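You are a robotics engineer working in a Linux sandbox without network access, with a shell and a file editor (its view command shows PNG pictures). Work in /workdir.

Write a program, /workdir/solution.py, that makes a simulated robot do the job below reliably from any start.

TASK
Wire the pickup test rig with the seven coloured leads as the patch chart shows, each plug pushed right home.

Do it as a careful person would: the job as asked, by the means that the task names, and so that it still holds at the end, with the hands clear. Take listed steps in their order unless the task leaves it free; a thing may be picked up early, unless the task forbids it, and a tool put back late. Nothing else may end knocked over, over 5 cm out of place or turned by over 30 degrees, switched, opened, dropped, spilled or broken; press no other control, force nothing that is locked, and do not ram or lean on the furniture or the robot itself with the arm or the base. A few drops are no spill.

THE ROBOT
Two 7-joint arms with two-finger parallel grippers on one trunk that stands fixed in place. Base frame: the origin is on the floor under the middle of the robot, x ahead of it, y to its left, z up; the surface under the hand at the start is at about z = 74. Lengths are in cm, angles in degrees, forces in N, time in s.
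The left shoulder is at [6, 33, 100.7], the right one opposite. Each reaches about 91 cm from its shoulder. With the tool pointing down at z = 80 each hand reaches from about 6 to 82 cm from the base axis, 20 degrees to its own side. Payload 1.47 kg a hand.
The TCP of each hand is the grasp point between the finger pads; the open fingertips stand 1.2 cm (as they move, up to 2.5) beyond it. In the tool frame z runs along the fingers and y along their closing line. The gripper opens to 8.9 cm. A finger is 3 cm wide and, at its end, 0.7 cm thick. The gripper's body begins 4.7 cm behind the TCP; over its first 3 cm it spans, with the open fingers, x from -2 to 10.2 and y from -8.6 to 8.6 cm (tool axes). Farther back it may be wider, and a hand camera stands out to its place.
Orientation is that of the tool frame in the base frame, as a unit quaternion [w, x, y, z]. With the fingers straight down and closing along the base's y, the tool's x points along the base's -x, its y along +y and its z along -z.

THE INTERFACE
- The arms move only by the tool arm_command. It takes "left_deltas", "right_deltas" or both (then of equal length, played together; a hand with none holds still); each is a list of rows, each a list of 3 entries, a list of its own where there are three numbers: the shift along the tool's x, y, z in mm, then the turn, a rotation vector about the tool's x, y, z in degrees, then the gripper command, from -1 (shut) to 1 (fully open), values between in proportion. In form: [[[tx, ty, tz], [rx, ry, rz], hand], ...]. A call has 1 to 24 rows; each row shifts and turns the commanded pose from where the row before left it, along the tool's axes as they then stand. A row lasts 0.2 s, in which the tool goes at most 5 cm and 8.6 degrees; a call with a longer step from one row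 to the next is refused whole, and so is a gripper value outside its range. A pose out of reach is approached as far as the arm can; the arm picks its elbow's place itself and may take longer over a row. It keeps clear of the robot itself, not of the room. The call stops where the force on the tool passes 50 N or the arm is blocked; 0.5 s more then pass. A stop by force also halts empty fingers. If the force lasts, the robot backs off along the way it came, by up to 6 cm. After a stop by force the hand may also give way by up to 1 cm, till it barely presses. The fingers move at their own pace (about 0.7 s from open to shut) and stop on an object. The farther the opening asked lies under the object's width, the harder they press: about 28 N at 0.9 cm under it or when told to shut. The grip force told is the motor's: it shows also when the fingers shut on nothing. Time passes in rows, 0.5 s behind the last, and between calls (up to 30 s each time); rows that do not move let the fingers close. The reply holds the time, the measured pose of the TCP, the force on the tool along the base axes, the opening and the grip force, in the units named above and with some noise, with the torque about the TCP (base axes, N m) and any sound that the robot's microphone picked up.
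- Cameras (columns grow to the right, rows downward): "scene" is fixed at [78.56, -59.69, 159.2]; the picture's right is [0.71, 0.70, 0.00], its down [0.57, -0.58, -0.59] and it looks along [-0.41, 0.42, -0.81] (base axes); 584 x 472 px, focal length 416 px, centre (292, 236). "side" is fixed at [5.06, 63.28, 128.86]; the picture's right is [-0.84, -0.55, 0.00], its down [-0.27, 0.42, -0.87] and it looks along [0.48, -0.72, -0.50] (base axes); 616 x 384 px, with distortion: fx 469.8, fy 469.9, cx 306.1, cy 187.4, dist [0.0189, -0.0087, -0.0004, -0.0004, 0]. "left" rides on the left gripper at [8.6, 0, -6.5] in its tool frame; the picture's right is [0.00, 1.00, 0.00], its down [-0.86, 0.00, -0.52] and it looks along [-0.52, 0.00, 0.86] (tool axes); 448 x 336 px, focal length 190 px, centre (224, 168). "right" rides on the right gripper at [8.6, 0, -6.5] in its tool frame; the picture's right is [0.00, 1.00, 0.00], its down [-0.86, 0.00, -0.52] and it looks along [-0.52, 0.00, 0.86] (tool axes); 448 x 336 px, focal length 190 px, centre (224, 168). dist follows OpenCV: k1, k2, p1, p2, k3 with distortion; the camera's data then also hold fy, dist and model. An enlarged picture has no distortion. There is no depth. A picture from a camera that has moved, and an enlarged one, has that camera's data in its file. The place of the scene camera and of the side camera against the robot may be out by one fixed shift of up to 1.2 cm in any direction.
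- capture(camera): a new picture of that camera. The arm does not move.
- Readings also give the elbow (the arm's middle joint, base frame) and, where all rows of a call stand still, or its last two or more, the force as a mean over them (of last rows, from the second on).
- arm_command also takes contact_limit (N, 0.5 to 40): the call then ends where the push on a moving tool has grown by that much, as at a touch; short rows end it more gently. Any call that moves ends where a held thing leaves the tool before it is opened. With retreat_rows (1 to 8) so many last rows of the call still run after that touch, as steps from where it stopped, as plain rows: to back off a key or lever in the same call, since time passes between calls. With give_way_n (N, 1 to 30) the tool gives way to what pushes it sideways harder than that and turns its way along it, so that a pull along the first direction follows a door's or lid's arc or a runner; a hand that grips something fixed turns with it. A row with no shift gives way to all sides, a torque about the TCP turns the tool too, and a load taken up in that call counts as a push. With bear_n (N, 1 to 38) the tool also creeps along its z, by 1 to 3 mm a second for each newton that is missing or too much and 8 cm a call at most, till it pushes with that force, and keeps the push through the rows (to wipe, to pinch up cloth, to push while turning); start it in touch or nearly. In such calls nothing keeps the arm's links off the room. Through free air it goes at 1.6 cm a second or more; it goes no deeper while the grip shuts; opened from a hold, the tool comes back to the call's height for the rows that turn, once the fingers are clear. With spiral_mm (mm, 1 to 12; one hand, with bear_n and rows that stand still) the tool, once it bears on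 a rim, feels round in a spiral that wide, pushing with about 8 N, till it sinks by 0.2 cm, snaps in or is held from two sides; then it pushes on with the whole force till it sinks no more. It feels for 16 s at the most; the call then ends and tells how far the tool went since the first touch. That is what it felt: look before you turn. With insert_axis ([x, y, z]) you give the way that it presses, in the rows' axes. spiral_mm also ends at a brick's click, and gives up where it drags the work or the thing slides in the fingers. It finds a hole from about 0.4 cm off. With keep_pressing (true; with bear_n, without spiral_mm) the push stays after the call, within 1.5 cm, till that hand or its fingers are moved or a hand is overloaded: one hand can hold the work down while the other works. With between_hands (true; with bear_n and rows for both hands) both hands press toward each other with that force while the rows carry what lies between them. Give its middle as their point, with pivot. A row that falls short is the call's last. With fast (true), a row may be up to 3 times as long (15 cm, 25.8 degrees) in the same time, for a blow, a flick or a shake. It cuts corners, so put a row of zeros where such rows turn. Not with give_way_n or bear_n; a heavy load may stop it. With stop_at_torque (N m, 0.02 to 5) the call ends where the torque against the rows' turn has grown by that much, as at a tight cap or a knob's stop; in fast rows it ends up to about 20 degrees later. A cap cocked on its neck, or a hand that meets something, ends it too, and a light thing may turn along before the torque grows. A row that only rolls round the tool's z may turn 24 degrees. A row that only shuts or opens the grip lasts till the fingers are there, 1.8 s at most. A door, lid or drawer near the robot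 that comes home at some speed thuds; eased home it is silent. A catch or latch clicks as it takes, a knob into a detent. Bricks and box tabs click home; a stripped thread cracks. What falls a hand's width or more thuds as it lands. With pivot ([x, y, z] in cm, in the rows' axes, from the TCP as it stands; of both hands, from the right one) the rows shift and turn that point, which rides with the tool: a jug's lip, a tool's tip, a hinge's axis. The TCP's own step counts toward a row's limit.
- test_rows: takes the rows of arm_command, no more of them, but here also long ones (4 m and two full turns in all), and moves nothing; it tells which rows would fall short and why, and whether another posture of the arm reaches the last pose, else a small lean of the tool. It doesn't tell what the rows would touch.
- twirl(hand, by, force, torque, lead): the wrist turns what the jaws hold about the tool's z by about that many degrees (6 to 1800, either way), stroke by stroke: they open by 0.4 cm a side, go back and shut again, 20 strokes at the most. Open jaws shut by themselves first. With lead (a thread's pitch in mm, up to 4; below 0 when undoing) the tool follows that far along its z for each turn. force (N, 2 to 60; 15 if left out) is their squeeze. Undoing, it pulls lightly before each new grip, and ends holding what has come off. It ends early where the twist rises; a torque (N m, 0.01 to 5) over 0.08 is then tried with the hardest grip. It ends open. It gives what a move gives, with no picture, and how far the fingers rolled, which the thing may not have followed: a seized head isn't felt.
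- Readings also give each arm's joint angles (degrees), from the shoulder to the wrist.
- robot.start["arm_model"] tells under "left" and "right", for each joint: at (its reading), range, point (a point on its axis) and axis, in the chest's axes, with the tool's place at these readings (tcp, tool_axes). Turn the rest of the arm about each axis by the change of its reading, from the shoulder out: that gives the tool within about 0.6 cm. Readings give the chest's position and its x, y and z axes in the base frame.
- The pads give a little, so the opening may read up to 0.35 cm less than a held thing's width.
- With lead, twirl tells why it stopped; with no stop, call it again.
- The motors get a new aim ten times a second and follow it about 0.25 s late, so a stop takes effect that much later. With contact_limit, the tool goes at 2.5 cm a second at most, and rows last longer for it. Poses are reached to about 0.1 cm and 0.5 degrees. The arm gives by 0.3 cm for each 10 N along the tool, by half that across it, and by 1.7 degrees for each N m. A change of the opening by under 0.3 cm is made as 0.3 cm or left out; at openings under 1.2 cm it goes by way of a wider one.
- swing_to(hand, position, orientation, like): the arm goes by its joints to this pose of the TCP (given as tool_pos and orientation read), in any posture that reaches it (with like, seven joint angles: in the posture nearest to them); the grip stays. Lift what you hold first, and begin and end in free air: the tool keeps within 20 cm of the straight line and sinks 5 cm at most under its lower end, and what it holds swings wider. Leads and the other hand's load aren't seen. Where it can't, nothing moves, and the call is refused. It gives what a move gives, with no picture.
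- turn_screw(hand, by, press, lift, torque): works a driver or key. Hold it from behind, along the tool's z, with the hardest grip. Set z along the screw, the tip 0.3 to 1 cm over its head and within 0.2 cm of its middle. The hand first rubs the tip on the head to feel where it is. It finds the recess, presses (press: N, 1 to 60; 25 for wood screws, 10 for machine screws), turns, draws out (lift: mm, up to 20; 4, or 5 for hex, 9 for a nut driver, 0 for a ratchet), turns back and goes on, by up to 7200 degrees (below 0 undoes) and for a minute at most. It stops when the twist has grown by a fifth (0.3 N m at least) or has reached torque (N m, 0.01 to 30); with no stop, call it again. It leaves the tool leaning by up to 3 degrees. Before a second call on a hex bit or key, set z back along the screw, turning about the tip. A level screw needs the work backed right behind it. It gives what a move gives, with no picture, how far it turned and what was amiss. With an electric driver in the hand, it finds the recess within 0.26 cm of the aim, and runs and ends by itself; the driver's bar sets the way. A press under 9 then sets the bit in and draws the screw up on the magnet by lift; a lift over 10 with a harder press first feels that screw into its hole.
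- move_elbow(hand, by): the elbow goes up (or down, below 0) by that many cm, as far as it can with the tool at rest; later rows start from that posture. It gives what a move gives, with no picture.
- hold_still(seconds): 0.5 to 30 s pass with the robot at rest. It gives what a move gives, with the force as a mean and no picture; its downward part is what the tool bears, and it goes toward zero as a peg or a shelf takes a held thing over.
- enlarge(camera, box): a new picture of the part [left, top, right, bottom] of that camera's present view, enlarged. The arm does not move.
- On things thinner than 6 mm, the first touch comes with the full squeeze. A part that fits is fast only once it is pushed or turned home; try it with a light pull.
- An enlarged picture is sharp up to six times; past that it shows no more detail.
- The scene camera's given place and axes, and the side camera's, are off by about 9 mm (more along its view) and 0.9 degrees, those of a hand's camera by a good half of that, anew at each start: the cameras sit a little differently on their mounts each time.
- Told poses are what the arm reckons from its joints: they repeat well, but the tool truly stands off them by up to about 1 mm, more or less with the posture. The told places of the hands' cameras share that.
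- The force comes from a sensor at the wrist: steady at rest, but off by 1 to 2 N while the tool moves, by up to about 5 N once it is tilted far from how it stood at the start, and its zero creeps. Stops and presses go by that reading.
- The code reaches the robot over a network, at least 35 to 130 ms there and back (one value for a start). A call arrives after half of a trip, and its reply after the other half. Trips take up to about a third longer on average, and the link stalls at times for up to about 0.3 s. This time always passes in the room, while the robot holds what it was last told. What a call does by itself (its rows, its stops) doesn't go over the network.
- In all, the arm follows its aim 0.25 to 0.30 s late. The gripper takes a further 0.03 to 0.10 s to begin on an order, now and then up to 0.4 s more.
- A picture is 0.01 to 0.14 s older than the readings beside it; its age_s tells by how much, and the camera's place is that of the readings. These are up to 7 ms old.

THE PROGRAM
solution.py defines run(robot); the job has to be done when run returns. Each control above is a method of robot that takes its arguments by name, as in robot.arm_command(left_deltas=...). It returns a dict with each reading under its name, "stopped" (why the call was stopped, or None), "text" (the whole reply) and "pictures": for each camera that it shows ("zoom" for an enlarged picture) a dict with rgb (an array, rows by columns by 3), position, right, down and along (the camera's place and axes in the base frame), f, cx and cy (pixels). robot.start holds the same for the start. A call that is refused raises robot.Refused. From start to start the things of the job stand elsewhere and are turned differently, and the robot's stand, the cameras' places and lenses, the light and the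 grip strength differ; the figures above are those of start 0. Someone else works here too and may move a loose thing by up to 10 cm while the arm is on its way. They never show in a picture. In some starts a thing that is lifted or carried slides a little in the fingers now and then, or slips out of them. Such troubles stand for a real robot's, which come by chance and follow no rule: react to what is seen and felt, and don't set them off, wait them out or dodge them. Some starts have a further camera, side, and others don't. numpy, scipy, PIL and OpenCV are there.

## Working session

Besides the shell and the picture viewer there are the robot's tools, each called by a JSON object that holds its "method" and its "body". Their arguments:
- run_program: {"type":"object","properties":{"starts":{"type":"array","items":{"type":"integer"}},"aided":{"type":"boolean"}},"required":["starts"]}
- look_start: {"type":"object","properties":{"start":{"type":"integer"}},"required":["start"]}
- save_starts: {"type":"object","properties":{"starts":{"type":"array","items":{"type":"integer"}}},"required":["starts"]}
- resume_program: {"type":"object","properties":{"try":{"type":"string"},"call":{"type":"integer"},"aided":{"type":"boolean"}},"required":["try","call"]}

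Start 0 reads:
t: 0.0
left_tool_pos: [38.98, 3.03, 109.94]
left_orientation: [0.0, 0.001, 1.0, 0.0]
left_force: [0.0, 0.0, 0.0]
left_moment: [0.0, 0.0, 0.0]
left_finger_gap: 8.87
left_finger_force: 0.2
left_joint angles: [35.2, -6.2, 6.6, 102.0, 0.7, 84.1, -138.4]
left_elbow: [7.3, 31.29, 130.39]
right_tool_pos: [50.04, -35.19, 101.68]
right_orientation: [0.001, 0.0, 1.0, 0.001]
right_force: [0.0, 0.0, 0.0]
right_moment: [0.0, 0.0, 0.0]
right_finger_gap: 8.87
right_finger_force: 0.1
right_joint angles: [-86.2, -28.8, 69.9, 115.1, 27.8, 77.2, 154.5]
right_elbow: [10.08, -20.1, 127.2]
chest position: [0.0, -0.01, 100.72]
chest axes: [[1.0, 0.0, 0.0], [0.0, 1.0, 0.0], [0.0, 0.0, 1.0]]
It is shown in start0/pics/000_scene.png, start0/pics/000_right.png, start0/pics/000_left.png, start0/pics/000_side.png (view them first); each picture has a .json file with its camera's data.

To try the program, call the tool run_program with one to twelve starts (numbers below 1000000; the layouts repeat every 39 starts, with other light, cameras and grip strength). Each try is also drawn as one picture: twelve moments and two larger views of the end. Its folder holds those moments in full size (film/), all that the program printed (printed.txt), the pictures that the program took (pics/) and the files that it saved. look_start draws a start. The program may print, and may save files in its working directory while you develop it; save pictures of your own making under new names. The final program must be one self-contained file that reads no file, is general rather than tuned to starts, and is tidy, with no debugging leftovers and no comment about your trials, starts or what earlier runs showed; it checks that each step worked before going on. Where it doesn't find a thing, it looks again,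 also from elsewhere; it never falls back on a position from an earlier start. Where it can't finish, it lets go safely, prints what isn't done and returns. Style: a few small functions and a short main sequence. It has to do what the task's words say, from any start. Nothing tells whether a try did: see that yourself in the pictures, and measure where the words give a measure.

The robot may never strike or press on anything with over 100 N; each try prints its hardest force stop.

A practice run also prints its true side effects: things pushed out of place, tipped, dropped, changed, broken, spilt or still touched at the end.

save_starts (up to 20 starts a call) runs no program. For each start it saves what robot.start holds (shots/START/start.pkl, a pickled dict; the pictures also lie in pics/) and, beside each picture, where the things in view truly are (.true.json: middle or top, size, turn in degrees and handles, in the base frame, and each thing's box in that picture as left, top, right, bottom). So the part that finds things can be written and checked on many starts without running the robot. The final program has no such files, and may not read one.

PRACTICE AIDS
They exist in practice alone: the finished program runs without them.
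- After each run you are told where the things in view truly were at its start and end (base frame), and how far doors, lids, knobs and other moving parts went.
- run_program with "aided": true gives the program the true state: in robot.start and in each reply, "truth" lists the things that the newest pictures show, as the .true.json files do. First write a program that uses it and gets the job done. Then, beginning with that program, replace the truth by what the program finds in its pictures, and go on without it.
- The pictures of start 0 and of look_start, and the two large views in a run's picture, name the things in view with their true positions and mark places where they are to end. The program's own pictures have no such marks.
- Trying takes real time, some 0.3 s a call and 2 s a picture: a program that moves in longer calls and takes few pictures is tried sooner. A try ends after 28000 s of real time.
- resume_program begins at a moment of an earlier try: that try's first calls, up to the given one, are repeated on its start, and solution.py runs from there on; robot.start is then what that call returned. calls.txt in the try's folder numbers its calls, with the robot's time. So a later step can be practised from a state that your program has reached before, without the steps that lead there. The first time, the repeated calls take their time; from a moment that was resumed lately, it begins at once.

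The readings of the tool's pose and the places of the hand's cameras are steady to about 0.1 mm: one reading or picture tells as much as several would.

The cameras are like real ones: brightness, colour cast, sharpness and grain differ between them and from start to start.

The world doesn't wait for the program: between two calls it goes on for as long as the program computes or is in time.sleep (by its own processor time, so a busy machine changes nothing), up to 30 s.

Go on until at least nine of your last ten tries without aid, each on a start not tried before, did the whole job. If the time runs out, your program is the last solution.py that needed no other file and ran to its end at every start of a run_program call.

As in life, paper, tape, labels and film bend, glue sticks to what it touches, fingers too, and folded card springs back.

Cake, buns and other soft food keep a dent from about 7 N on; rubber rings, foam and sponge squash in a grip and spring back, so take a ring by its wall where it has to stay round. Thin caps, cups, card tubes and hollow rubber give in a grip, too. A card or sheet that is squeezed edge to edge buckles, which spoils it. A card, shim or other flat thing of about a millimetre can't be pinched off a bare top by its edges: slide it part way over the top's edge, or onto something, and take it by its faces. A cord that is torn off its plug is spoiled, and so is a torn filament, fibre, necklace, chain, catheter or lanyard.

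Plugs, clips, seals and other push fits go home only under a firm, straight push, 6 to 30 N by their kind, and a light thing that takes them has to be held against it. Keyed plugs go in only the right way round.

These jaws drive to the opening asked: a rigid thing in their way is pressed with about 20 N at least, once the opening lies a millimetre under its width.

```bash
cd /workdir; ls -laR . | head -50; nproc; free -g; python3 -c "import cv2, scipy, numpy; print(cv2.__version__, scipy.__version__, numpy.__version__)"; pip list 2>/dev/null
```

```text
.:
total 16
drwxr-xr-x  4 agent agent 4096 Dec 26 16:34 .
drwxr-xr-x 22 root  root  4096 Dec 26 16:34 ..
drwxr-xr-x  2 agent agent 4096 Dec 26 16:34 pics
drwxr-xr-x  3 agent agent 4096 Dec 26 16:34 start0

./pics:
total 8
drwxr-xr-x 2 agent agent 4096 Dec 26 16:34 .
drwxr-xr-x 4 agent agent 4096 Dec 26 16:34 ..

./start0:
total 12
drwxr-xr-x 3 agent agent 4096 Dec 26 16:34 .
drwxr-xr-x 4 agent agent 4096 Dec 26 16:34 ..
drwxr-xr-x 2 agent agent 4096 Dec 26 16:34 pics

./start0/pics:
total 1344
drwxr-xr-x 2 agent agent   4096 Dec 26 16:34 .
drwxr-xr-x 3 agent agent   4096 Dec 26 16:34 ..
-rw-r--r-- 1 agent agent    193 Jan  1  1970 000_left.json
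-rw-r--r-- 1 agent agent 274411 Jan  1  1970 000_left.png
-rw-r--r-- 1 agent agent    193 Jan  1  1970 000_right.json
-rw-r--r-- 1 agent agent 215687 Jan  1  1970 000_right.png
-rw-r--r-- 1 agent agent    193 Jan  1  1970 000_scene.json
-rw-r--r-- 1 agent agent 474402 Jan  1  1970 000_scene.png
-rw-r--r-- 1 agent agent    276 Jan  1  1970 000_side.json
-rw-r--r-- 1 agent agent 383909 Jan  1  1970 000_side.png
2
               total        used        free      shared  buff/cache   available
Mem:               3           0           3           0           0           3
Swap:              0           0           0
4.12.0 1.16.1 2.3.5
```

View /workdir/start0/pics/000_scene.png

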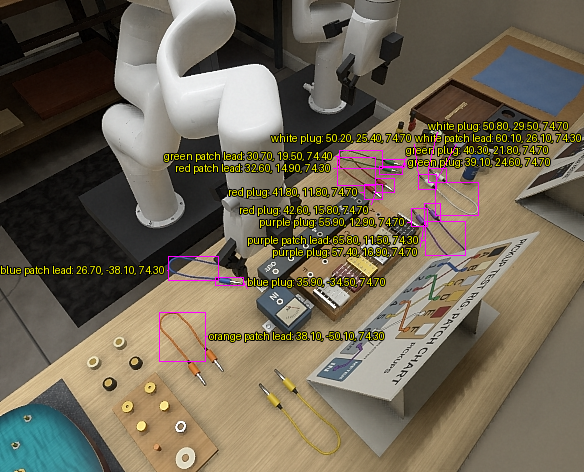

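View /workdir/start0/pics/000_right.png

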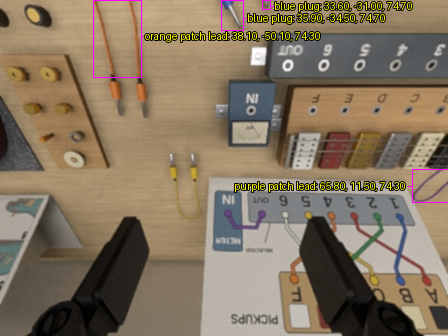

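View /workdir/start0/pics/000_left.png

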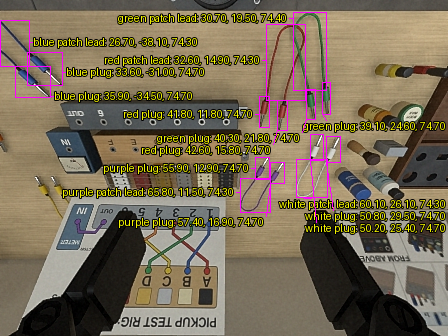

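View /workdir/start0/pics/000_side.png

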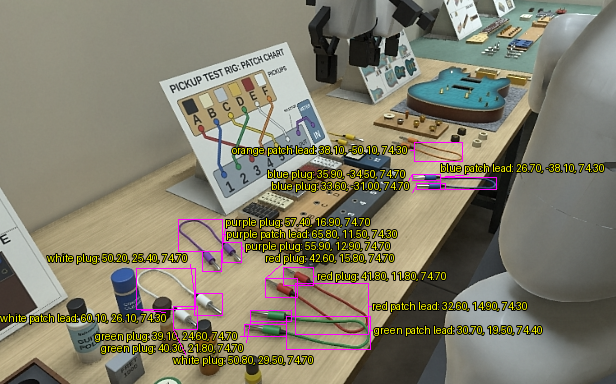

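{"method": "save_starts", "body": {"starts": [0,1,2,3,4,5,6,7,8,9,10,11,12,13,14,15,16,17,18,19]}}

```text
shots/0: start.pkl, pics/000_scene.true.json, pics/000_right.true.json, pics/000_left.true.json, pics/000_side.true.json
shots/1: start.pkl, pics/000_scene.true.json, pics/000_right.true.json, pics/000_left.true.json, pics/000_side.true.json
shots/2: start.pkl, pics/000_scene.true.json, pics/000_right.true.json, pics/000_left.true.json, pics/000_side.true.json
shots/3: start.pkl, pics/000_scene.true.json, pics/000_right.true.json, pics/000_left.true.json, pics/000_side.true.json
shots/4: start.pkl, pics/000_scene.true.json, pics/000_right.true.json, pics/000_left.true.json, pics/000_side.true.json
shots/5: start.pkl, pics/000_scene.true.json, pics/000_right.true.json, pics/000_left.true.json, pics/000_side.true.json
shots/6: start.pkl, pics/000_scene.true.json, pics/000_right.true.json, pics/000_left.true.json, pics/000_side.true.json
shots/7: start.pkl, pics/000_scene.true.json, pics/000_right.true.json, pics/000_left.true.json, pics/000_side.true.json
shots/8: start.pkl, pics/000_scene.true.json, pics/000_right.true.json, pics/000_left.true.json, pics/000_side.true.json
shots/9: start.pkl, pics/000_scene.true.json, pics/000_right.true.json, pics/000_left.true.json, pics/000_side.true.json
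shots/10: start.pkl, pics/000_scene.true.json, pics/000_right.true.json, pics/000_left.true.json, pics/000_side.true.json
shots/11: start.pkl, pics/000_scene.true.json, pics/000_right.true.json, pics/000_left.true.json, pics/000_side.true.json
shots/12: start.pkl, pics/000_scene.true.json, pics/000_right.true.json, pics/000_left.true.json, pics/000_side.true.json
shots/13: start.pkl, pics/000_scene.true.json, pics/000_right.true.json, pics/000_left.true.json, pics/000_side.true.json
shots/14: start.pkl, pics/000_scene.true.json, pics/000_right.true.json, pics/000_left.true.json, pics/000_side.true.json
shots/15: start.pkl, pics/000_scene.true.json, pics/000_right.true.json, pics/000_left.true.json, pics/000_side.true.json
shots/16: start.pkl, pics/000_scene.true.json, pics/000_right.true.json, pics/000_left.true.json, pics/000_side.true.json
shots/17: start.pkl, pics/000_scene.true.json, pics/000_right.true.json, pics/000_left.true.json, pics/000_side.true.json
shots/18: start.pkl, pics/000_scene.true.json, pics/000_right.true.json, pics/000_left.true.json, pics/000_side.true.json
shots/19: start.pkl, pics/000_scene.true.json, pics/000_right.true.json, pics/000_left.true.json, pics/000_side.true.json
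```

```bash
cd /workdir; cat start0/pics/*.json; ls shots shots/0 shots/0/* pics| head -80
```

```text
{"position": [30.29, 2.94, 116.39], "right": [0.0018, 1.0, 0.0003], "down": [0.8557, -0.0017, 0.5174], "along": [0.5174, -0.0006, -0.8557], "f": 190.1, "cx": 224.0, "cy": 168.0, "age_s": 0.028}{"position": [41.37, -35.34, 108.2], "right": [0.0007, 1.0, 0.0021], "down": [0.8555, -0.0016, 0.5178], "along": [0.5178, 0.0014, -0.8555], "f": 190.1, "cx": 224.0, "cy": 168.0, "age_s": 0.035}{"position": [78.56, -59.69, 159.2], "right": [0.713, 0.7012, 0.0], "down": [0.5666, -0.5761, -0.5892], "along": [-0.4131, 0.4201, -0.808], "f": 416.5, "cx": 292.0, "cy": 236.0, "age_s": 0.062}{"position": [5.06, 63.28, 128.86], "right": [-0.8352, -0.5499, 0.0], "down": [-0.2734, 0.4153, -0.8676], "along": [0.4771, -0.7247, -0.4972], "f": 469.8, "cx": 306.1, "cy": 187.4, "fy": 469.9, "dist": [0.0189, -0.0087, -0.0004, -0.0004, 0], "model": "radial", "age_s": 0.086}shots/0/start.pkl

pics:

shots:
0
1
10
11
12
13
14
15
16
17
18
19
2
3
4
5
6
7
8
9

shots/0:
pics
start.pkl

shots/0/pics:
000_left.json
000_left.png
000_left.true.json
000_right.json
000_right.png
000_right.true.json
000_scene.json
000_scene.png
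000_scene.true.json
000_side.json
000_side.png
000_side.true.json
```

{"method": "save_starts", "body": {"starts": [20,21,22,23,24,25,26,27,28,29,30,31,32,33,34,35,36,37,38]}}

```text
shots/20: start.pkl, pics/000_scene.true.json, pics/000_right.true.json, pics/000_left.true.json, pics/000_side.true.json
shots/21: start.pkl, pics/000_scene.true.json, pics/000_right.true.json, pics/000_left.true.json, pics/000_side.true.json
shots/22: start.pkl, pics/000_scene.true.json, pics/000_right.true.json, pics/000_left.true.json, pics/000_side.true.json
shots/23: start.pkl, pics/000_scene.true.json, pics/000_right.true.json, pics/000_left.true.json, pics/000_side.true.json
shots/24: start.pkl, pics/000_scene.true.json, pics/000_right.true.json, pics/000_left.true.json, pics/000_side.true.json
shots/25: start.pkl, pics/000_scene.true.json, pics/000_right.true.json, pics/000_left.true.json, pics/000_side.true.json
shots/26: start.pkl, pics/000_scene.true.json, pics/000_right.true.json, pics/000_left.true.json, pics/000_side.true.json
shots/27: start.pkl, pics/000_scene.true.json, pics/000_right.true.json, pics/000_left.true.json, pics/000_side.true.json
shots/28: start.pkl, pics/000_scene.true.json, pics/000_right.true.json, pics/000_left.true.json, pics/000_side.true.json
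shots/29: start.pkl, pics/000_scene.true.json, pics/000_right.true.json, pics/000_left.true.json, pics/000_side.true.json
shots/30: start.pkl, pics/000_scene.true.json, pics/000_right.true.json, pics/000_left.true.json, pics/000_side.true.json
shots/31: start.pkl, pics/000_scene.true.json, pics/000_right.true.json, pics/000_left.true.json, pics/000_side.true.json
shots/32: start.pkl, pics/000_scene.true.json, pics/000_right.true.json, pics/000_left.true.json, pics/000_side.true.json
shots/33: start.pkl, pics/000_scene.true.json, pics/000_right.true.json, pics/000_left.true.json, pics/000_side.true.json
shots/34: start.pkl, pics/000_scene.true.json, pics/000_right.true.json, pics/000_left.true.json, pics/000_side.true.json
shots/35: start.pkl, pics/000_scene.true.json, pics/000_right.true.json, pics/000_left.true.json, pics/000_side.true.json
shots/36: start.pkl, pics/000_scene.true.json, pics/000_right.true.json, pics/000_left.true.json, pics/000_side.true.json
shots/37: start.pkl, pics/000_scene.true.json, pics/000_right.true.json, pics/000_left.true.json, pics/000_side.true.json
shots/38: start.pkl, pics/000_scene.true.json, pics/000_right.true.json, pics/000_left.true.json, pics/000_side.true.json
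```

```bash
cd /workdir; for c in scene left right side; do echo $c; cat shots/0/pics/000_$c.true.json; echo; done; python3 -c "
import pickle
s=pickle.load(open('shots/0/start.pkl','rb'))
for k,v in s.items():
    if k=='pictures':
        for c,p in v.items(): print(c,{a:(b if a!='rgb' else b.shape) for a,b in p.items()})
    else: print(k,':',v)
"
```

```text
scene
{"time_s": 0.0, "things": [{"name": "green patch lead", "centre": [30.7, 19.5, 74.4], "corners": [[25.4, 18.9, 74.3], [26.9, 15.8, 74.7], [37.4, 20.6, 74.7], [36.2, 23.5, 74.7]], "top_z": 74.8, "box": [339, 150, 382, 168]}, {"name": "green plug", "centre": [39.1, 24.6, 74.7], "size": [1.4, 1.4, 6.6], "yaw": -70.0, "tilt": 90, "foot_top_z": [73.9, 75.5], "box": [382, 159, 404, 167]}, {"name": "green plug", "centre": [40.3, 21.8, 74.7], "size": [1.4, 1.4, 6.6], "yaw": -67.0, "tilt": 90, "foot_top_z": [73.9, 75.5], "box": [379, 166, 402, 174]}, {"name": "red patch lead", "centre": [32.6, 14.9, 74.3], "corners": [[27.1, 14.1, 74.2], [38.7, 12.1, 74.7], [39.5, 16.0, 74.7], [28.0, 17.6, 74.2]], "top_z": 74.7, "box": [337, 157, 375, 185]}, {"name": "red plug", "centre": [42.6, 15.8, 74.7], "size": [1.4, 1.4, 6.6], "yaw": -93.0, "tilt": 90, "foot_top_z": [74.0, 75.4], "box": [375, 178, 394, 192]}, {"name": "red plug", "centre": [41.8, 11.8, 74.7], "size": [1.4, 1.4, 6.6], "yaw": -96.0, "tilt": 90, "foot_top_z": [74.0, 75.4], "box": [364, 184, 382, 199]}, {"name": "white patch lead", "centre": [60.1, 26.1, 74.3], "corners": [[53.2, 24.9, 74.7], [64.9, 23.9, 74.2], [65.1, 27.3, 74.2], [53.8, 29.1, 74.7]], "top_z": 74.7, "box": [435, 182, 478, 215]}, {"name": "white plug", "centre": [50.8, 29.5, 74.7], "size": [1.4, 1.4, 6.6], "yaw": 82.0, "tilt": 90, "foot_top_z": [74.0, 75.4], "box": [428, 168, 446, 182]}, {"name":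 "white plug", "centre": [50.2, 25.4, 74.7], "size": [1.4, 1.4, 6.6], "yaw": 82.0, "tilt": 90, "foot_top_z": [74.0, 75.4], "box": [418, 174, 436, 189]}, {"name": "purple patch lead", "centre": [65.8, 11.5, 74.3], "corners": [[58.8, 11.9, 74.7], [69.9, 8.5, 74.2], [71.0, 11.6, 74.2], [60.3, 15.8, 74.7]], "top_z": 74.7, "box": [425, 221, 465, 255]}, {"name": "purple plug", "centre": [57.4, 16.9, 74.7], "size": [1.4, 1.4, 6.6], "yaw": 69.0, "tilt": 90, "foot_top_z": [74.0, 75.4], "box": [424, 203, 440, 221]}, {"name": "purple plug", "centre": [55.9, 12.9, 74.7], "size": [1.4, 1.4, 6.6], "yaw": 69.0, "tilt": 90, "foot_top_z": [74.0, 75.4], "box": [411, 208, 427, 226]}, {"name": "blue patch lead", "centre": [26.7, -38.1, 74.3], "corners": [[21.3, -39.7, 74.1], [22.8, -42.2, 74.2], [33.4, -36.2, 74.7], [31.0, -32.7, 74.7]], "top_z": 74.7, "box": [168, 256, 218, 280]}, {"name": "blue plug", "centre": [33.6, -31.0, 74.7], "size": [1.4, 1.4, 6.6], "yaw": -56.0, "tilt": 90, "foot_top_z": [74.0, 75.4]}, {"name": "blue plug", "centre": [35.9, -34.5, 74.7], "size": [1.4, 1.4, 6.6], "yaw": -56.0, "tilt": 90, "foot_top_z": [74.0, 75.4], "box": [215, 277, 243, 285]}, {"name": "orange patch lead", "centre": [38.1, -50.1, 74.3], "corners": [[32.7, -51.4, 74.2], [44.6, -52.7, 74.7], [44.9, -48.5, 74.7], [33.2, -48.2, 74.2]], "top_z": 74.7, "box": [159, 312, 205, 361]}]}
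left
{"time_s": 0.0, "things": [{"name": "green patch lead", "centre": [30.7, 19.5, 74.4], "corners": [[25.4, 18.9, 74.3], [26.9, 15.8, 74.7], [37.4, 20.6, 74.7], [36.2, 23.5, 74.7]], "top_z": 74.8, "box": [293, 12, 326, 90]}, {"name": "green plug", "centre": [39.1, 24.6, 74.7], "size": [1.4, 1.4, 6.6], "yaw": -70.0, "tilt": 90, "foot_top_z": [73.9, 75.5], "box": [322, 82, 330, 114]}, {"name": "green plug", "centre": [40.3, 21.8, 74.7], "size": [1.4, 1.4, 6.6], "yaw": -67.0, "tilt": 90, "foot_top_z": [73.9, 75.5], "box": [306, 89, 315, 119]}, {"name": "red patch lead", "centre": [32.6, 14.9, 74.3], "corners": [[27.1, 14.1, 74.2], [38.7, 12.1, 74.7], [39.5, 16.0, 74.7], [28.0, 17.6, 74.2]], "top_z": 74.7, "box": [266, 24, 305, 100]}, {"name": "red plug", "centre": [42.6, 15.8, 74.7], "size": [1.4, 1.4, 6.6], "yaw": -93.0, "tilt": 90, "foot_top_z": [74.0, 75.4], "box": [277, 100, 287, 130]}, {"name": "red plug", "centre": [41.8, 11.8, 74.7], "size": [1.4, 1.4, 6.6], "yaw": -96.0, "tilt": 90, "foot_top_z": [74.0, 75.4], "box": [259, 96, 269, 127]}, {"name": "white patch lead", "centre": [60.1, 26.1, 74.3], "corners": [[53.2, 24.9, 74.7], [64.9, 23.9, 74.2], [65.1, 27.3, 74.2], [53.8, 29.1, 74.7]], "top_z": 74.7, "box": [296, 159, 327, 197]}, {"name": "white plug", "centre": [50.8, 29.5, 74.7], "size": [1.4, 1.4, 6.6], "yaw": 82.0, "tilt": 90, "foot_top_z": [74.0, 75.4], "box": [326, 136, 340, 162]}, {"name": "white plug", "centre": [50.2, 25.4, 74.7], "size": [1.4, 1.4, 6.6], "yaw": 82.0, "tilt": 90, "foot_top_z": [74.0, 75.4], "box": [310, 134, 323, 160]}, {"name": "purple patch lead", "centre": [65.8, 11.5, 74.3], "corners": [[58.8, 11.9, 74.7], [69.9, 8.5, 74.2], [71.0, 11.6, 74.2], [60.3, 15.8, 74.7]], "top_z": 74.7, "box": [240, 178, 270, 212]}, {"name": "purple plug",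 "centre": [57.4, 16.9, 74.7], "size": [1.4, 1.4, 6.6], "yaw": 69.0, "tilt": 90, "foot_top_z": [74.0, 75.4], "box": [270, 162, 284, 183]}, {"name": "purple plug", "centre": [55.9, 12.9, 74.7], "size": [1.4, 1.4, 6.6], "yaw": 69.0, "tilt": 90, "foot_top_z": [74.0, 75.4], "box": [255, 157, 269, 179]}, {"name": "blue patch lead", "centre": [26.7, -38.1, 74.3], "corners": [[21.3, -39.7, 74.1], [22.8, -42.2, 74.2], [33.4, -36.2, 74.7], [31.0, -32.7, 74.7]], "top_z": 74.7, "box": [0, 20, 29, 66]}, {"name": "blue plug", "centre": [33.6, -31.0, 74.7], "size": [1.4, 1.4, 6.6], "yaw": -56.0, "tilt": 90, "foot_top_z": [74.0, 75.4], "box": [27, 52, 62, 85]}, {"name": "blue plug", "centre": [35.9, -34.5, 74.7], "size": [1.4, 1.4, 6.6], "yaw": -56.0, "tilt": 90, "foot_top_z": [74.0, 75.4], "box": [15, 66, 50, 97]}, {"name": "orange patch lead", "centre": [38.1, -50.1, 74.3], "corners": [[32.7, -51.4, 74.2], [44.6, -52.7, 74.7], [44.9, -48.5, 74.7], [33.2, -48.2, 74.2]], "top_z": 74.7}]}
right
{"time_s": 0.0, "things": [{"name": "green patch lead", "centre": [30.7, 19.5, 74.4], "corners": [[25.4, 18.9, 74.3], [26.9, 15.8, 74.7], [37.4, 20.6, 74.7], [36.2, 23.5, 74.7]], "top_z": 74.8}, {"name": "green plug", "centre": [39.1, 24.6, 74.7], "size": [1.4, 1.4, 6.6], "yaw": -70.0, "tilt": 90, "foot_top_z": [73.9, 75.5]}, {"name": "green plug", "centre": [40.3, 21.8, 74.7], "size": [1.4, 1.4, 6.6], "yaw": -67.0, "tilt": 90, "foot_top_z": [73.9, 75.5]}, {"name": "red patch lead", "centre": [32.6, 14.9, 74.3], "corners": [[27.1, 14.1, 74.2], [38.7, 12.1, 74.7], [39.5, 16.0, 74.7], [28.0, 17.6, 74.2]], "top_z": 74.7}, {"name": "red plug", "centre": [42.6, 15.8, 74.7], "size": [1.4, 1.4, 6.6], "yaw": -93.0, "tilt": 90, "foot_top_z": [74.0, 75.4]}, {"name": "red plug", "centre": [41.8, 11.8, 74.7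], "size": [1.4, 1.4, 6.6], "yaw": -96.0, "tilt": 90, "foot_top_z": [74.0, 75.4]}, {"name": "white patch lead", "centre": [60.1, 26.1, 74.3], "corners": [[53.2, 24.9, 74.7], [64.9, 23.9, 74.2], [65.1, 27.3, 74.2], [53.8, 29.1, 74.7]], "top_z": 74.7}, {"name": "white plug", "centre": [50.8, 29.5, 74.7], "size": [1.4, 1.4, 6.6], "yaw": 82.0, "tilt": 90, "foot_top_z": [74.0, 75.4]}, {"name": "white plug", "centre": [50.2, 25.4, 74.7], "size": [1.4, 1.4, 6.6], "yaw": 82.0, "tilt": 90, "foot_top_z": [74.0, 75.4]}, {"name": "purple patch lead", "centre": [65.8, 11.5, 74.3], "corners": [[58.8, 11.9, 74.7], [69.9, 8.5, 74.2], [71.0, 11.6, 74.2], [60.3, 15.8, 74.7]], "top_z": 74.7, "box": [412, 169, 448, 202]}, {"name": "purple plug", "centre": [57.4, 16.9, 74.7], "size": [1.4, 1.4, 6.6], "yaw": 69.0, "tilt": 90, "foot_top_z": [74.0, 75.4]}, {"name": "purple plug", "centre": [55.9, 12.9, 74.7], "size": [1.4, 1.4, 6.6], "yaw": 69.0, "tilt": 90, "foot_top_z": [74.0, 75.4]}, {"name": "blue patch lead", "centre": [26.7, -38.1, 74.3], "corners": [[21.3, -39.7, 74.1], [22.8, -42.2, 74.2], [33.4, -36.2, 74.7], [31.0, -32.7, 74.7]], "top_z": 74.7}, {"name": "blue plug", "centre": [33.6, -31.0, 74.7], "size": [1.4, 1.4, 6.6], "yaw": -56.0, "tilt": 90, "foot_top_z": [74.0, 75.4], "box": [262, 0, 270, 9]}, {"name": "blue plug", "centre": [35.9, -34.5, 74.7], "size": [1.4, 1.4, 6.6], "yaw": -56.0, "tilt": 90, "foot_top_z": [74.0, 75.4], "box": [221, 0, 243, 30]}, {"name": "orange patch lead", "centre": [38.1, -50.1, 74.3], "corners": [[32.7, -51.4, 74.2], [44.6, -52.7, 74.7], [44.9, -48.5, 74.7], [33.2, -48.2, 74.2]], "top_z": 74.7, "box": [93, 0, 141, 77]}]}
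side
{"time_s": 0.0, "things": [{"name": "green patch lead", "centre": [30.7, 19.5, 74.4], "corners": [[25.4, 18.9, 74.3], [26.9, 15.8, 74.7], [37.4, 20.6, 74.7], [36.2, 23.5, 74.7]], "top_z": 74.8, "box": [286, 316, 370, 349]}, {"name": "green plug", "centre": [39.1, 24.6, 74.7], "size": [1.4, 1.4, 6.6], "yaw": -70.0, "tilt": 90, "foot_top_z": [73.9, 75.5], "box": [244, 324, 286, 336]}, {"name": "green plug", "centre": [40.3, 21.8, 74.7], "size": [1.4, 1.4, 6.6], "yaw": -67.0, "tilt": 90, "foot_top_z": [73.9, 75.5], "box": [250, 310, 291, 321]}, {"name": "red patch lead", "centre": [32.6, 14.9, 74.3], "corners": [[27.1, 14.1, 74.2], [38.7, 12.1, 74.7], [39.5, 16.0, 74.7], [28.0, 17.6, 74.2]], "top_z": 74.7, "box": [295, 283, 368, 334]}, {"name": "red plug", "centre": [42.6, 15.8, 74.7], "size": [1.4, 1.4, 6.6], "yaw": -93.0, "tilt": 90, "foot_top_z": [74.0, 75.4], "box": [265, 278, 297, 297]}, {"name": "red plug", "centre": [41.8, 11.8, 74.7], "size": [1.4, 1.4, 6.6], "yaw": -96.0, "tilt": 90, "foot_top_z": [74.0, 75.4], "box": [283, 267, 313, 285]}, {"name": "white patch lead", "centre": [60.1, 26.1, 74.3], "corners": [[53.2, 24.9, 74.7], [64.9, 23.9, 74.2], [65.1, 27.3, 74.2], [53.8, 29.1, 74.7]], "top_z": 74.7, "box": [136, 268, 195, 309]}, {"name": "white plug", "centre": [50.8, 29.5, 74.7], "size": [1.4, 1.4, 6.6], "yaw": 82.0, "tilt": 90, "foot_top_z": [74.0, 75.4], "box": [173, 306, 197, 329]}, {"name": "white plug", "centre": [50.2, 25.4, 74.7], "size": [1.4, 1.4, 6.6], "yaw": 82.0, "tilt": 90, "foot_top_z": [74.0, 75.4], "box": [194, 293, 222, 315]}, {"name": "purple patch lead", "centre": [65.8, 11.5, 74.3], "corners": [[58.8, 11.9, 74.7], [69.9, 8.5, 74.2], [71.0, 11.6, 74.2], [60.3, 15.8, 74.7]], "top_z": 74.7, "box": [178, 219, 222, 251]}, {"name": "purple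 plug", "centre": [57.4, 16.9, 74.7], "size": [1.4, 1.4, 6.6], "yaw": 69.0, "tilt": 90, "foot_top_z": [74.0, 75.4], "box": [202, 251, 221, 271]}, {"name": "purple plug", "centre": [55.9, 12.9, 74.7], "size": [1.4, 1.4, 6.6], "yaw": 69.0, "tilt": 90, "foot_top_z": [74.0, 75.4], "box": [222, 242, 241, 262]}, {"name": "blue patch lead", "centre": [26.7, -38.1, 74.3], "corners": [[21.3, -39.7, 74.1], [22.8, -42.2, 74.2], [33.4, -36.2, 74.7], [31.0, -32.7, 74.7]], "top_z": 74.7, "box": [440, 177, 496, 189]}, {"name": "blue plug", "centre": [33.6, -31.0, 74.7], "size": [1.4, 1.4, 6.6], "yaw": -56.0, "tilt": 90, "foot_top_z": [74.0, 75.4], "box": [416, 183, 445, 189]}, {"name": "blue plug", "centre": [35.9, -34.5, 74.7], "size": [1.4, 1.4, 6.6], "yaw": -56.0, "tilt": 90, "foot_top_z": [74.0, 75.4], "box": [412, 174, 440, 180]}, {"name": "orange patch lead", "centre": [38.1, -50.1, 74.3], "corners": [[32.7, -51.4, 74.2], [44.6, -52.7, 74.7], [44.9, -48.5, 74.7], [33.2, -48.2, 74.2]], "top_z": 74.7, "box": [414, 142, 462, 161]}]}
stopped : None
text : t: 0.0
left_tool_pos: [38.98, 3.03, 109.94]
left_orientation: [0.0, 0.001, 1.0, 0.0]
left_force: [0.0, 0.0, 0.0]
left_moment: [0.0, 0.0, 0.0]
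left_finger_gap: 8.87
left_finger_force: 0.2
left_joint angles: [35.2, -6.2, 6.6, 102.0, 0.7, 84.1, -138.4]
left_elbow: [7.3, 31.29, 130.39]
right_tool_pos: [50.04, -35.19, 101.68]
right_orientation: [0.001, 0.0, 1.0, 0.001]
right_force: [0.0, 0.0, 0.0]
right_moment: [0.0, 0.0, 0.0]
right_finger_gap: 8.87
right_finger_force: 0.1
right_joint angles: [-86.2, -28.8, 69.9, 115.1, 27.8, 77.2, 154.5]
right_elbow: [10.08, -20.1, 127.2]
chest position: [0.0, -0.01, 100.72]
chest axes: [[1.0, 0.0, 0.0], [0.0, 1.0, 0.0], [0.0, 0.0, 1.0]]
t : 0.0
left_tool_pos : [38.98, 3.03, 109.94]
left_orientation : [0.0, 0.001, 1.0, 0.0]
left_force : [0.0, 0.0, 0.0]
left_moment : [0.0, 0.0, 0.0]
left_finger_gap : 8.87
left_finger_force : 0.2
left_joint angles : [35.2, -6.2, 6.6, 102.0, 0.7, 84.1, -138.4]
left_elbow : [7.3, 31.29, 130.39]
right_tool_pos : [50.04, -35.19, 101.68]
right_orientation : [0.001, 0.0, 1.0, 0.001]
right_force : [0.0, 0.0, 0.0]
right_moment : [0.0, 0.0, 0.0]
right_finger_gap : 8.87
right_finger_force : 0.1
right_joint angles : [-86.2, -28.8, 69.9, 115.1, 27.8, 77.2, 154.5]
right_elbow : [10.08, -20.1, 127.2]
chest position : [0.0, -0.01, 100.72]
chest axes : [[1.0, 0.0, 0.0], [0.0, 1.0, 0.0], [0.0, 0.0, 1.0]]
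scene {'position': array([ 78.56, -59.69, 159.2 ]), 'right': array([0.713 , 0.7012, 0.    ]), 'down': array([ 0.5666, -0.5761, -0.5892]), 'along': array([-0.4131,  0.4201, -0.808 ]), 'f': 416.5, 'cx': 292.0, 'cy': 236.0, 'age_s': 0.062, 'rgb': (472, 584, 3)}
right {'position': array([ 41.37, -35.34, 108.2 ]), 'right': array([7.0e-04, 1.0e+00, 2.1e-03]), 'down': array([ 0.8555, -0.0016,  0.5178]), 'along': array([ 0.5178,  0.0014, -0.8555]), 'f': 190.1, 'cx': 224.0, 'cy': 168.0, 'age_s': 0.035, 'rgb': (336, 448, 3)}
left {'position': array([ 30.29,   2.94, 116.39]), 'right': array([1.8e-03, 1.0e+00, 3.0e-04]), 'down': array([ 0.8557, -0.0017,  0.5174]), 'along': array([ 5.174e-01, -6.000e-04, -8.557e-01]), 'f': 190.1, 'cx': 224.0, 'cy': 168.0, 'age_s': 0.028, 'rgb': (336, 448, 3)}
side {'position': array([  5.06,  63.28, 128.86]), 'right': array([-0.8352, -0.5499,  0.    ]), 'down': array([-0.2734,  0.4153, -0.8676]), 'along': array([ 0.4771, -0.7247, -0.4972]), 'f': 469.8, 'cx': 306.1, 'cy': 187.4, 'fy': 469.9, 'dist': array([ 0.0189, -0.0087, -0.0004, -0.0004,  0.    ]), 'model': 'radial', 'age_s': 0.086, 'rgb': (384, 616, 3)}
arm_model : {'left': {'at': [35.18, -6.18, 6.59, 102.01, 0.72, 84.08, -138.4], 'range': [[-175.0, 175.0], [-116.0, 118.0], [-175.0, 175.0], [-3.0, 181.0], [-175.0, 175.0], [-95.0, 178.0], [-175.0, 175.0]], 'point': [[6.0, 33.0, 0.0], [6.0, 33.0, 0.0], [3.42, 34.82, 29.13], [7.31, 31.34, 29.69], [33.29, 8.09, 33.9], [33.29, 8.09, 33.9], [38.97, 3.03, 24.21]], 'axis': [[0.0, 0.0, -1.0], [0.5762, 0.8173, 0.0], [0.088, -0.062, -0.9942], [0.6657, 0.7461, 0.0124], [-0.7431, 0.6613, 0.1022], [0.6648, 0.747, -0.0002], [-0.0006, 0.0008, 1.0]], 'slides': [False, False, False, False, False, False, False], 'tcp': [38.98, 3.02, 9.23], 'tool_axes': [[-1.0, 0.0012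, -0.0006], [0.0012, 1.0, -0.0008], [0.0006, -0.0008, -1.0]]}, 'right': {'at': [-86.24, -28.85, 69.9, 115.08, 27.77, 77.19, 154.46], 'range': [[-175.0, 175.0], [-116.0, 118.0], [-175.0, 175.0], [-3.0, 181.0], [-175.0, 175.0], [-95.0, 178.0], [-175.0, 175.0]], 'point': [[6.0, -33.0, 0.0], [6.0, -33.0, 0.0], [5.07, -18.89, 25.66], [10.1, -20.15, 26.54], [43.16, -31.95, 25.66], [43.16, -31.95, 25.66], [50.03, -35.22, 15.96]], 'axis': [[0.0, 0.0, 1.0], [0.9979, 0.0655, 0.0], [-0.0316, 0.4814, 0.8759], [0.289, 0.8433, -0.4531], [0.88, -0.4204, -0.2211], [0.4314, 0.9022, 0.0015], [0.0012, 0.0011, -1.0]], 'slides': [False, False, False, False, False, False, False], 'tcp': [50.04, -35.2, 0.98], 'tool_axes': [[-1.0, 0.0002, -0.0012], [0.0002, 1.0, 0.0011], [0.0012, 0.0011, -1.0]]}}
```

```bash
cd /workdir; mkdir -p w; cat > w/mont.py <<'E'
import pickle,sys,cv2,numpy as np
def mont(ims,cols):
    h=max(i.shape[0] for i in ims);w=max(i.shape[1] for i in ims)
    rows=(len(ims)+cols-1)//cols
    M=np.zeros((rows*h,cols*w,3),np.uint8)
    for k,i in enumerate(ims):
        M[(k//cols)*h:(k//cols)*h+i.shape[0],(k%cols)*w:(k%cols)*w+i.shape[1]]=i
    return M
if __name__=='__main__':
    cam=sys.argv[1];ss=[int(a) for a in sys.argv[3:]]
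    ims=[]
    for s in ss:
        d=pickle.load(open(f'shots/{s}/start.pkl','rb'))
        im=d['pictures'][cam]['rgb'][:,:,::-1].copy()
        cv2.putText(im,str(s),(5,20),0,0.7,(0,255,255),2)
        ims.append(im)
    cv2.imwrite('w/m.png',mont(ims,int(sys.argv[2])))
E
python3 w/mont.py scene 3 0 1 2 3 4 5 6 7 8; cp w/m.png w/m1.png; python3 w/mont.py left 4 0 1 2 3 4 5 6 7 8 9 10 11; cp w/m.png w/m2.png
```

```text
(no output)
```

View /workdir/w/m1.png

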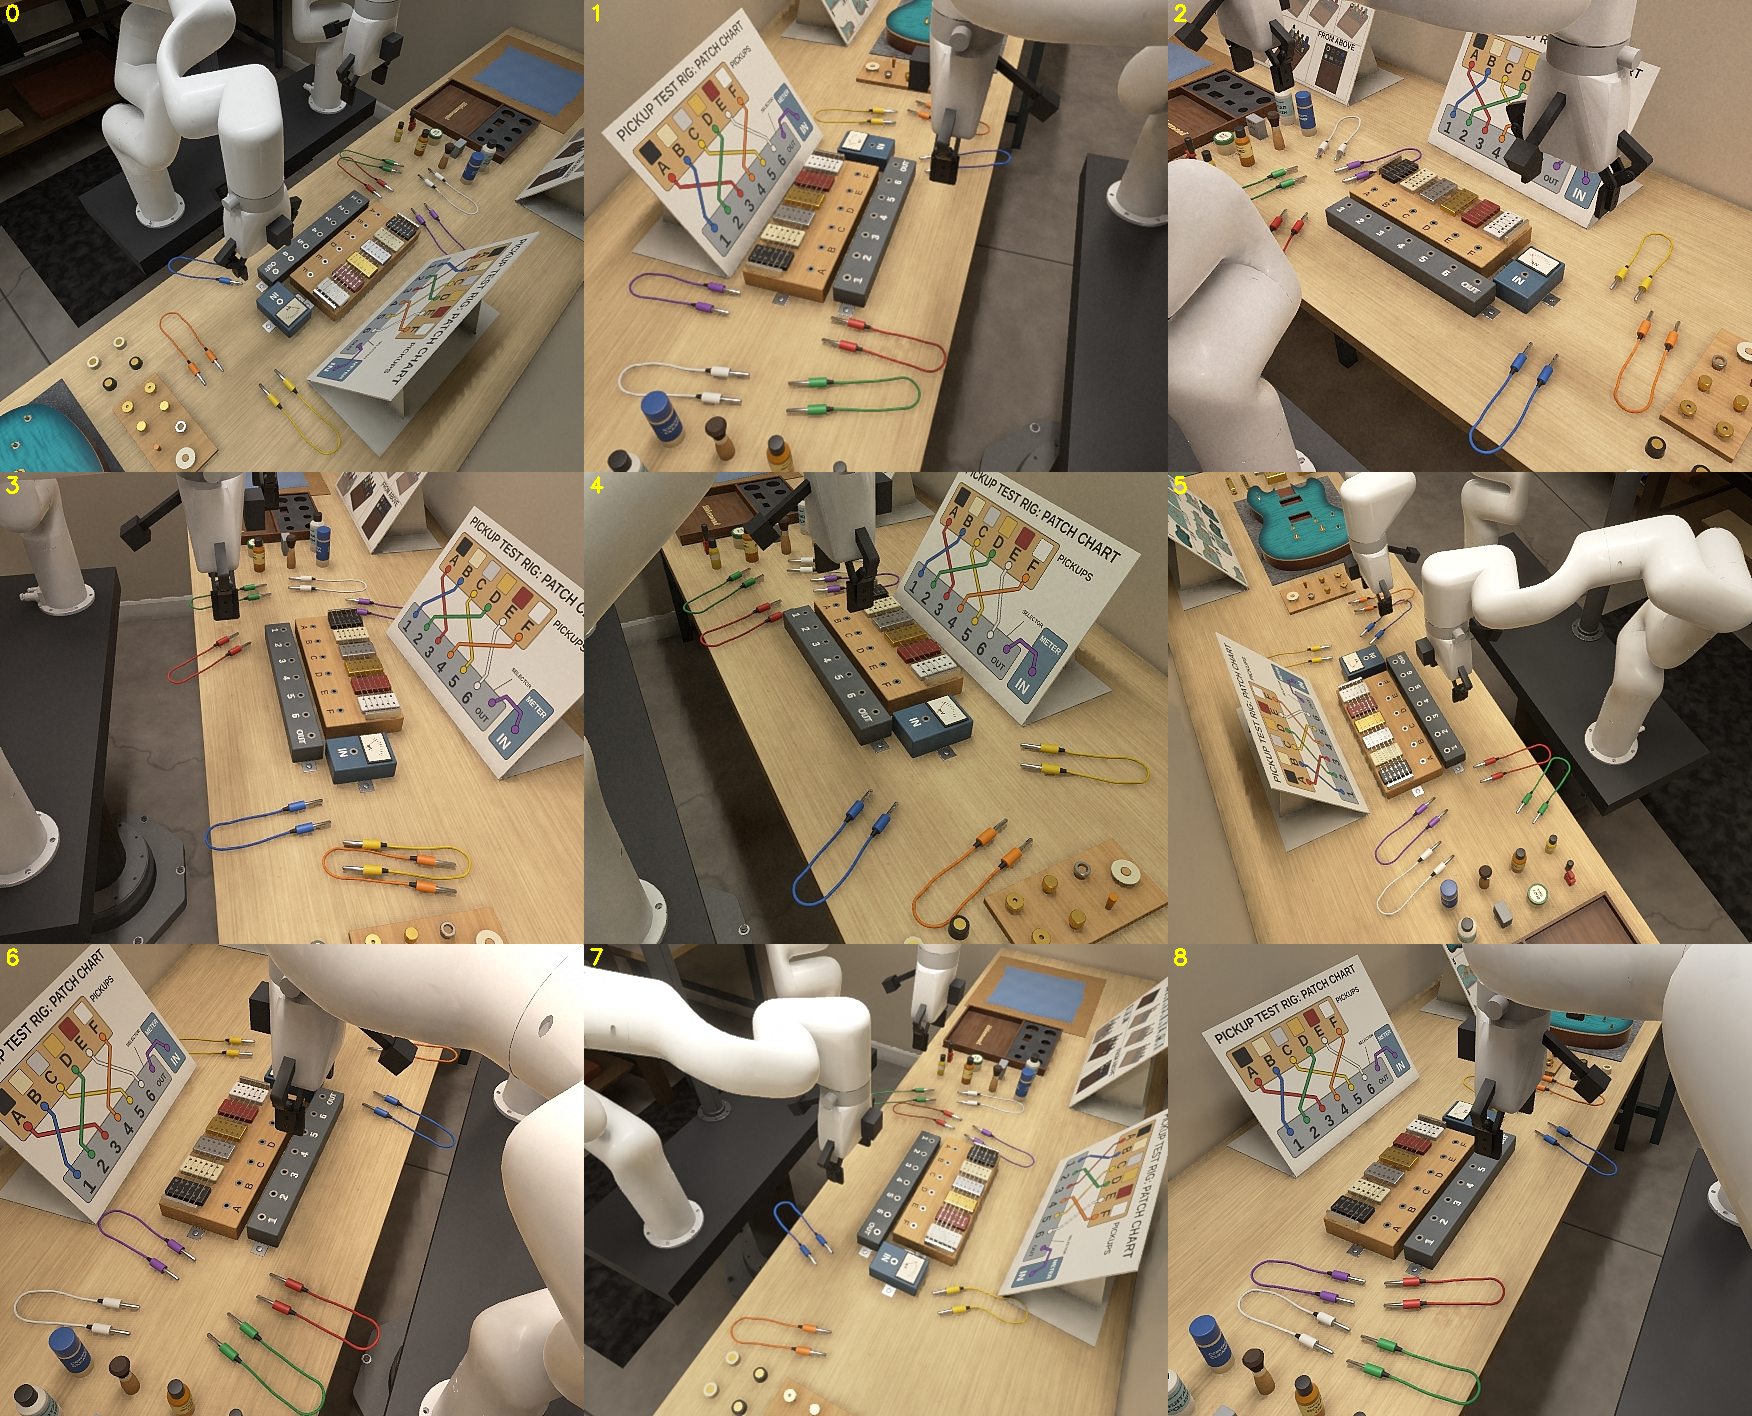

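View /workdir/w/m2.png

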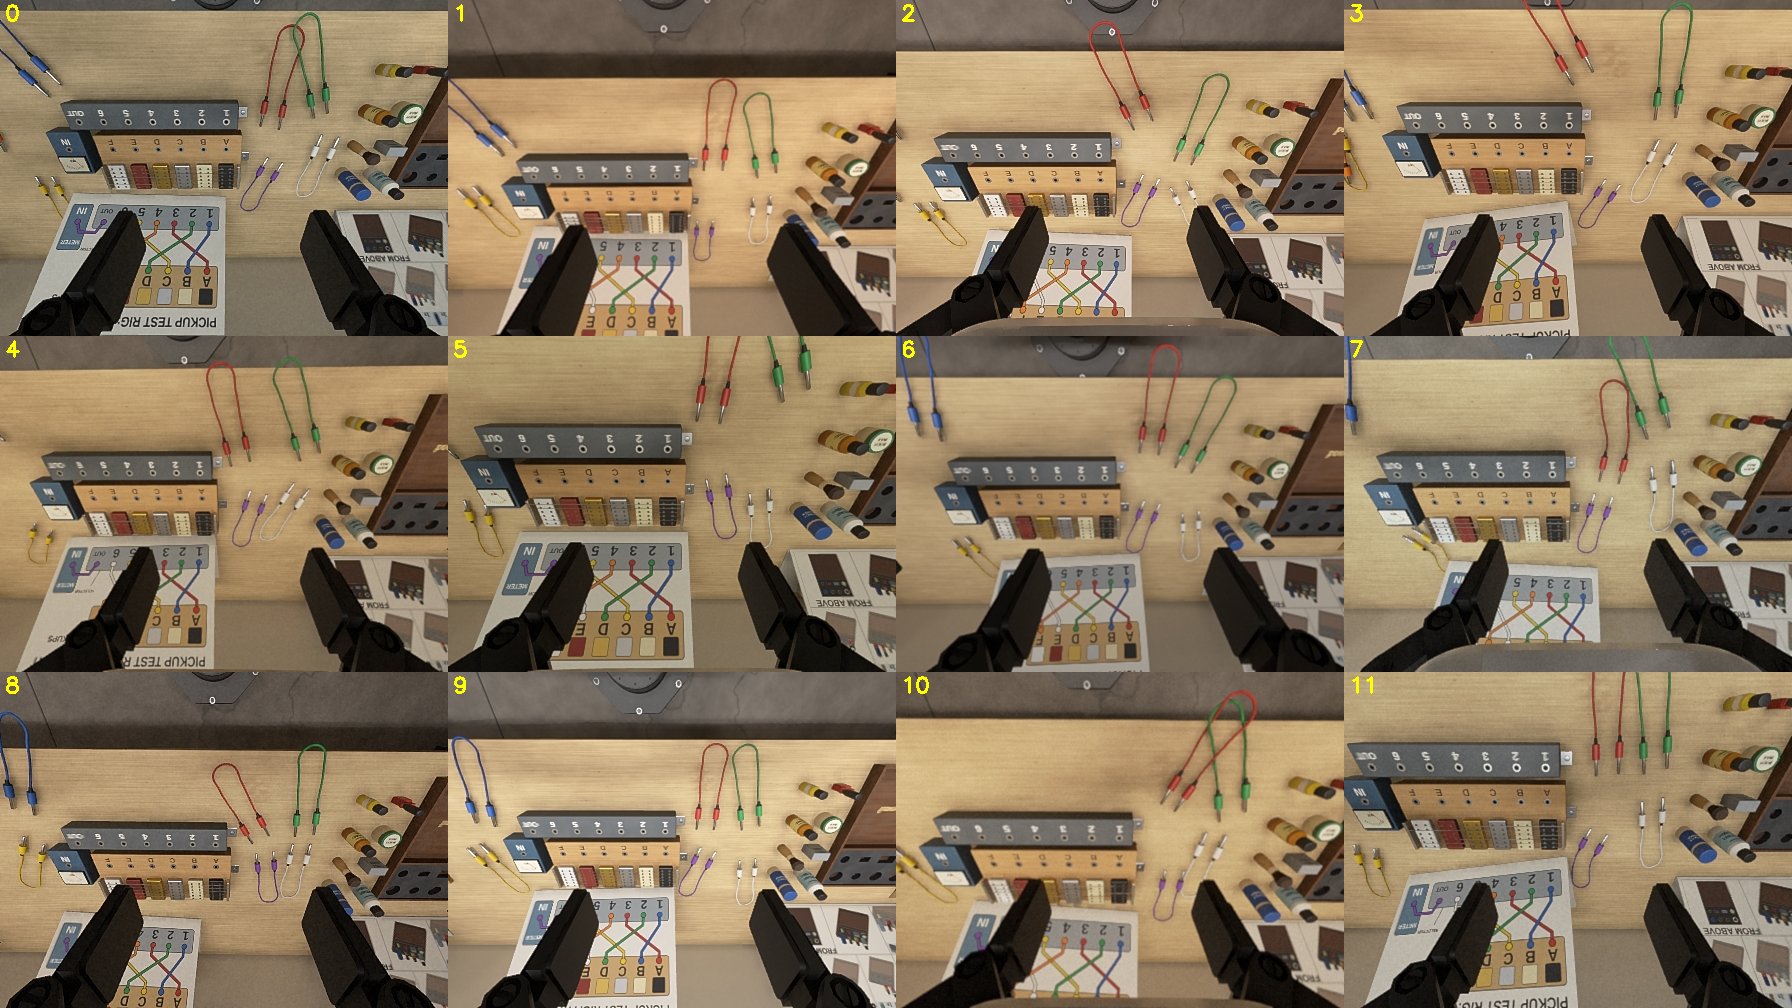

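```bash
cd /workdir; python3 w/mont.py left 4 $(seq 12 27); cp w/m.png w/m1.png; python3 w/mont.py right 4 $(seq 0 15); cp w/m.png w/m2.png
```

```text
(no output)
```

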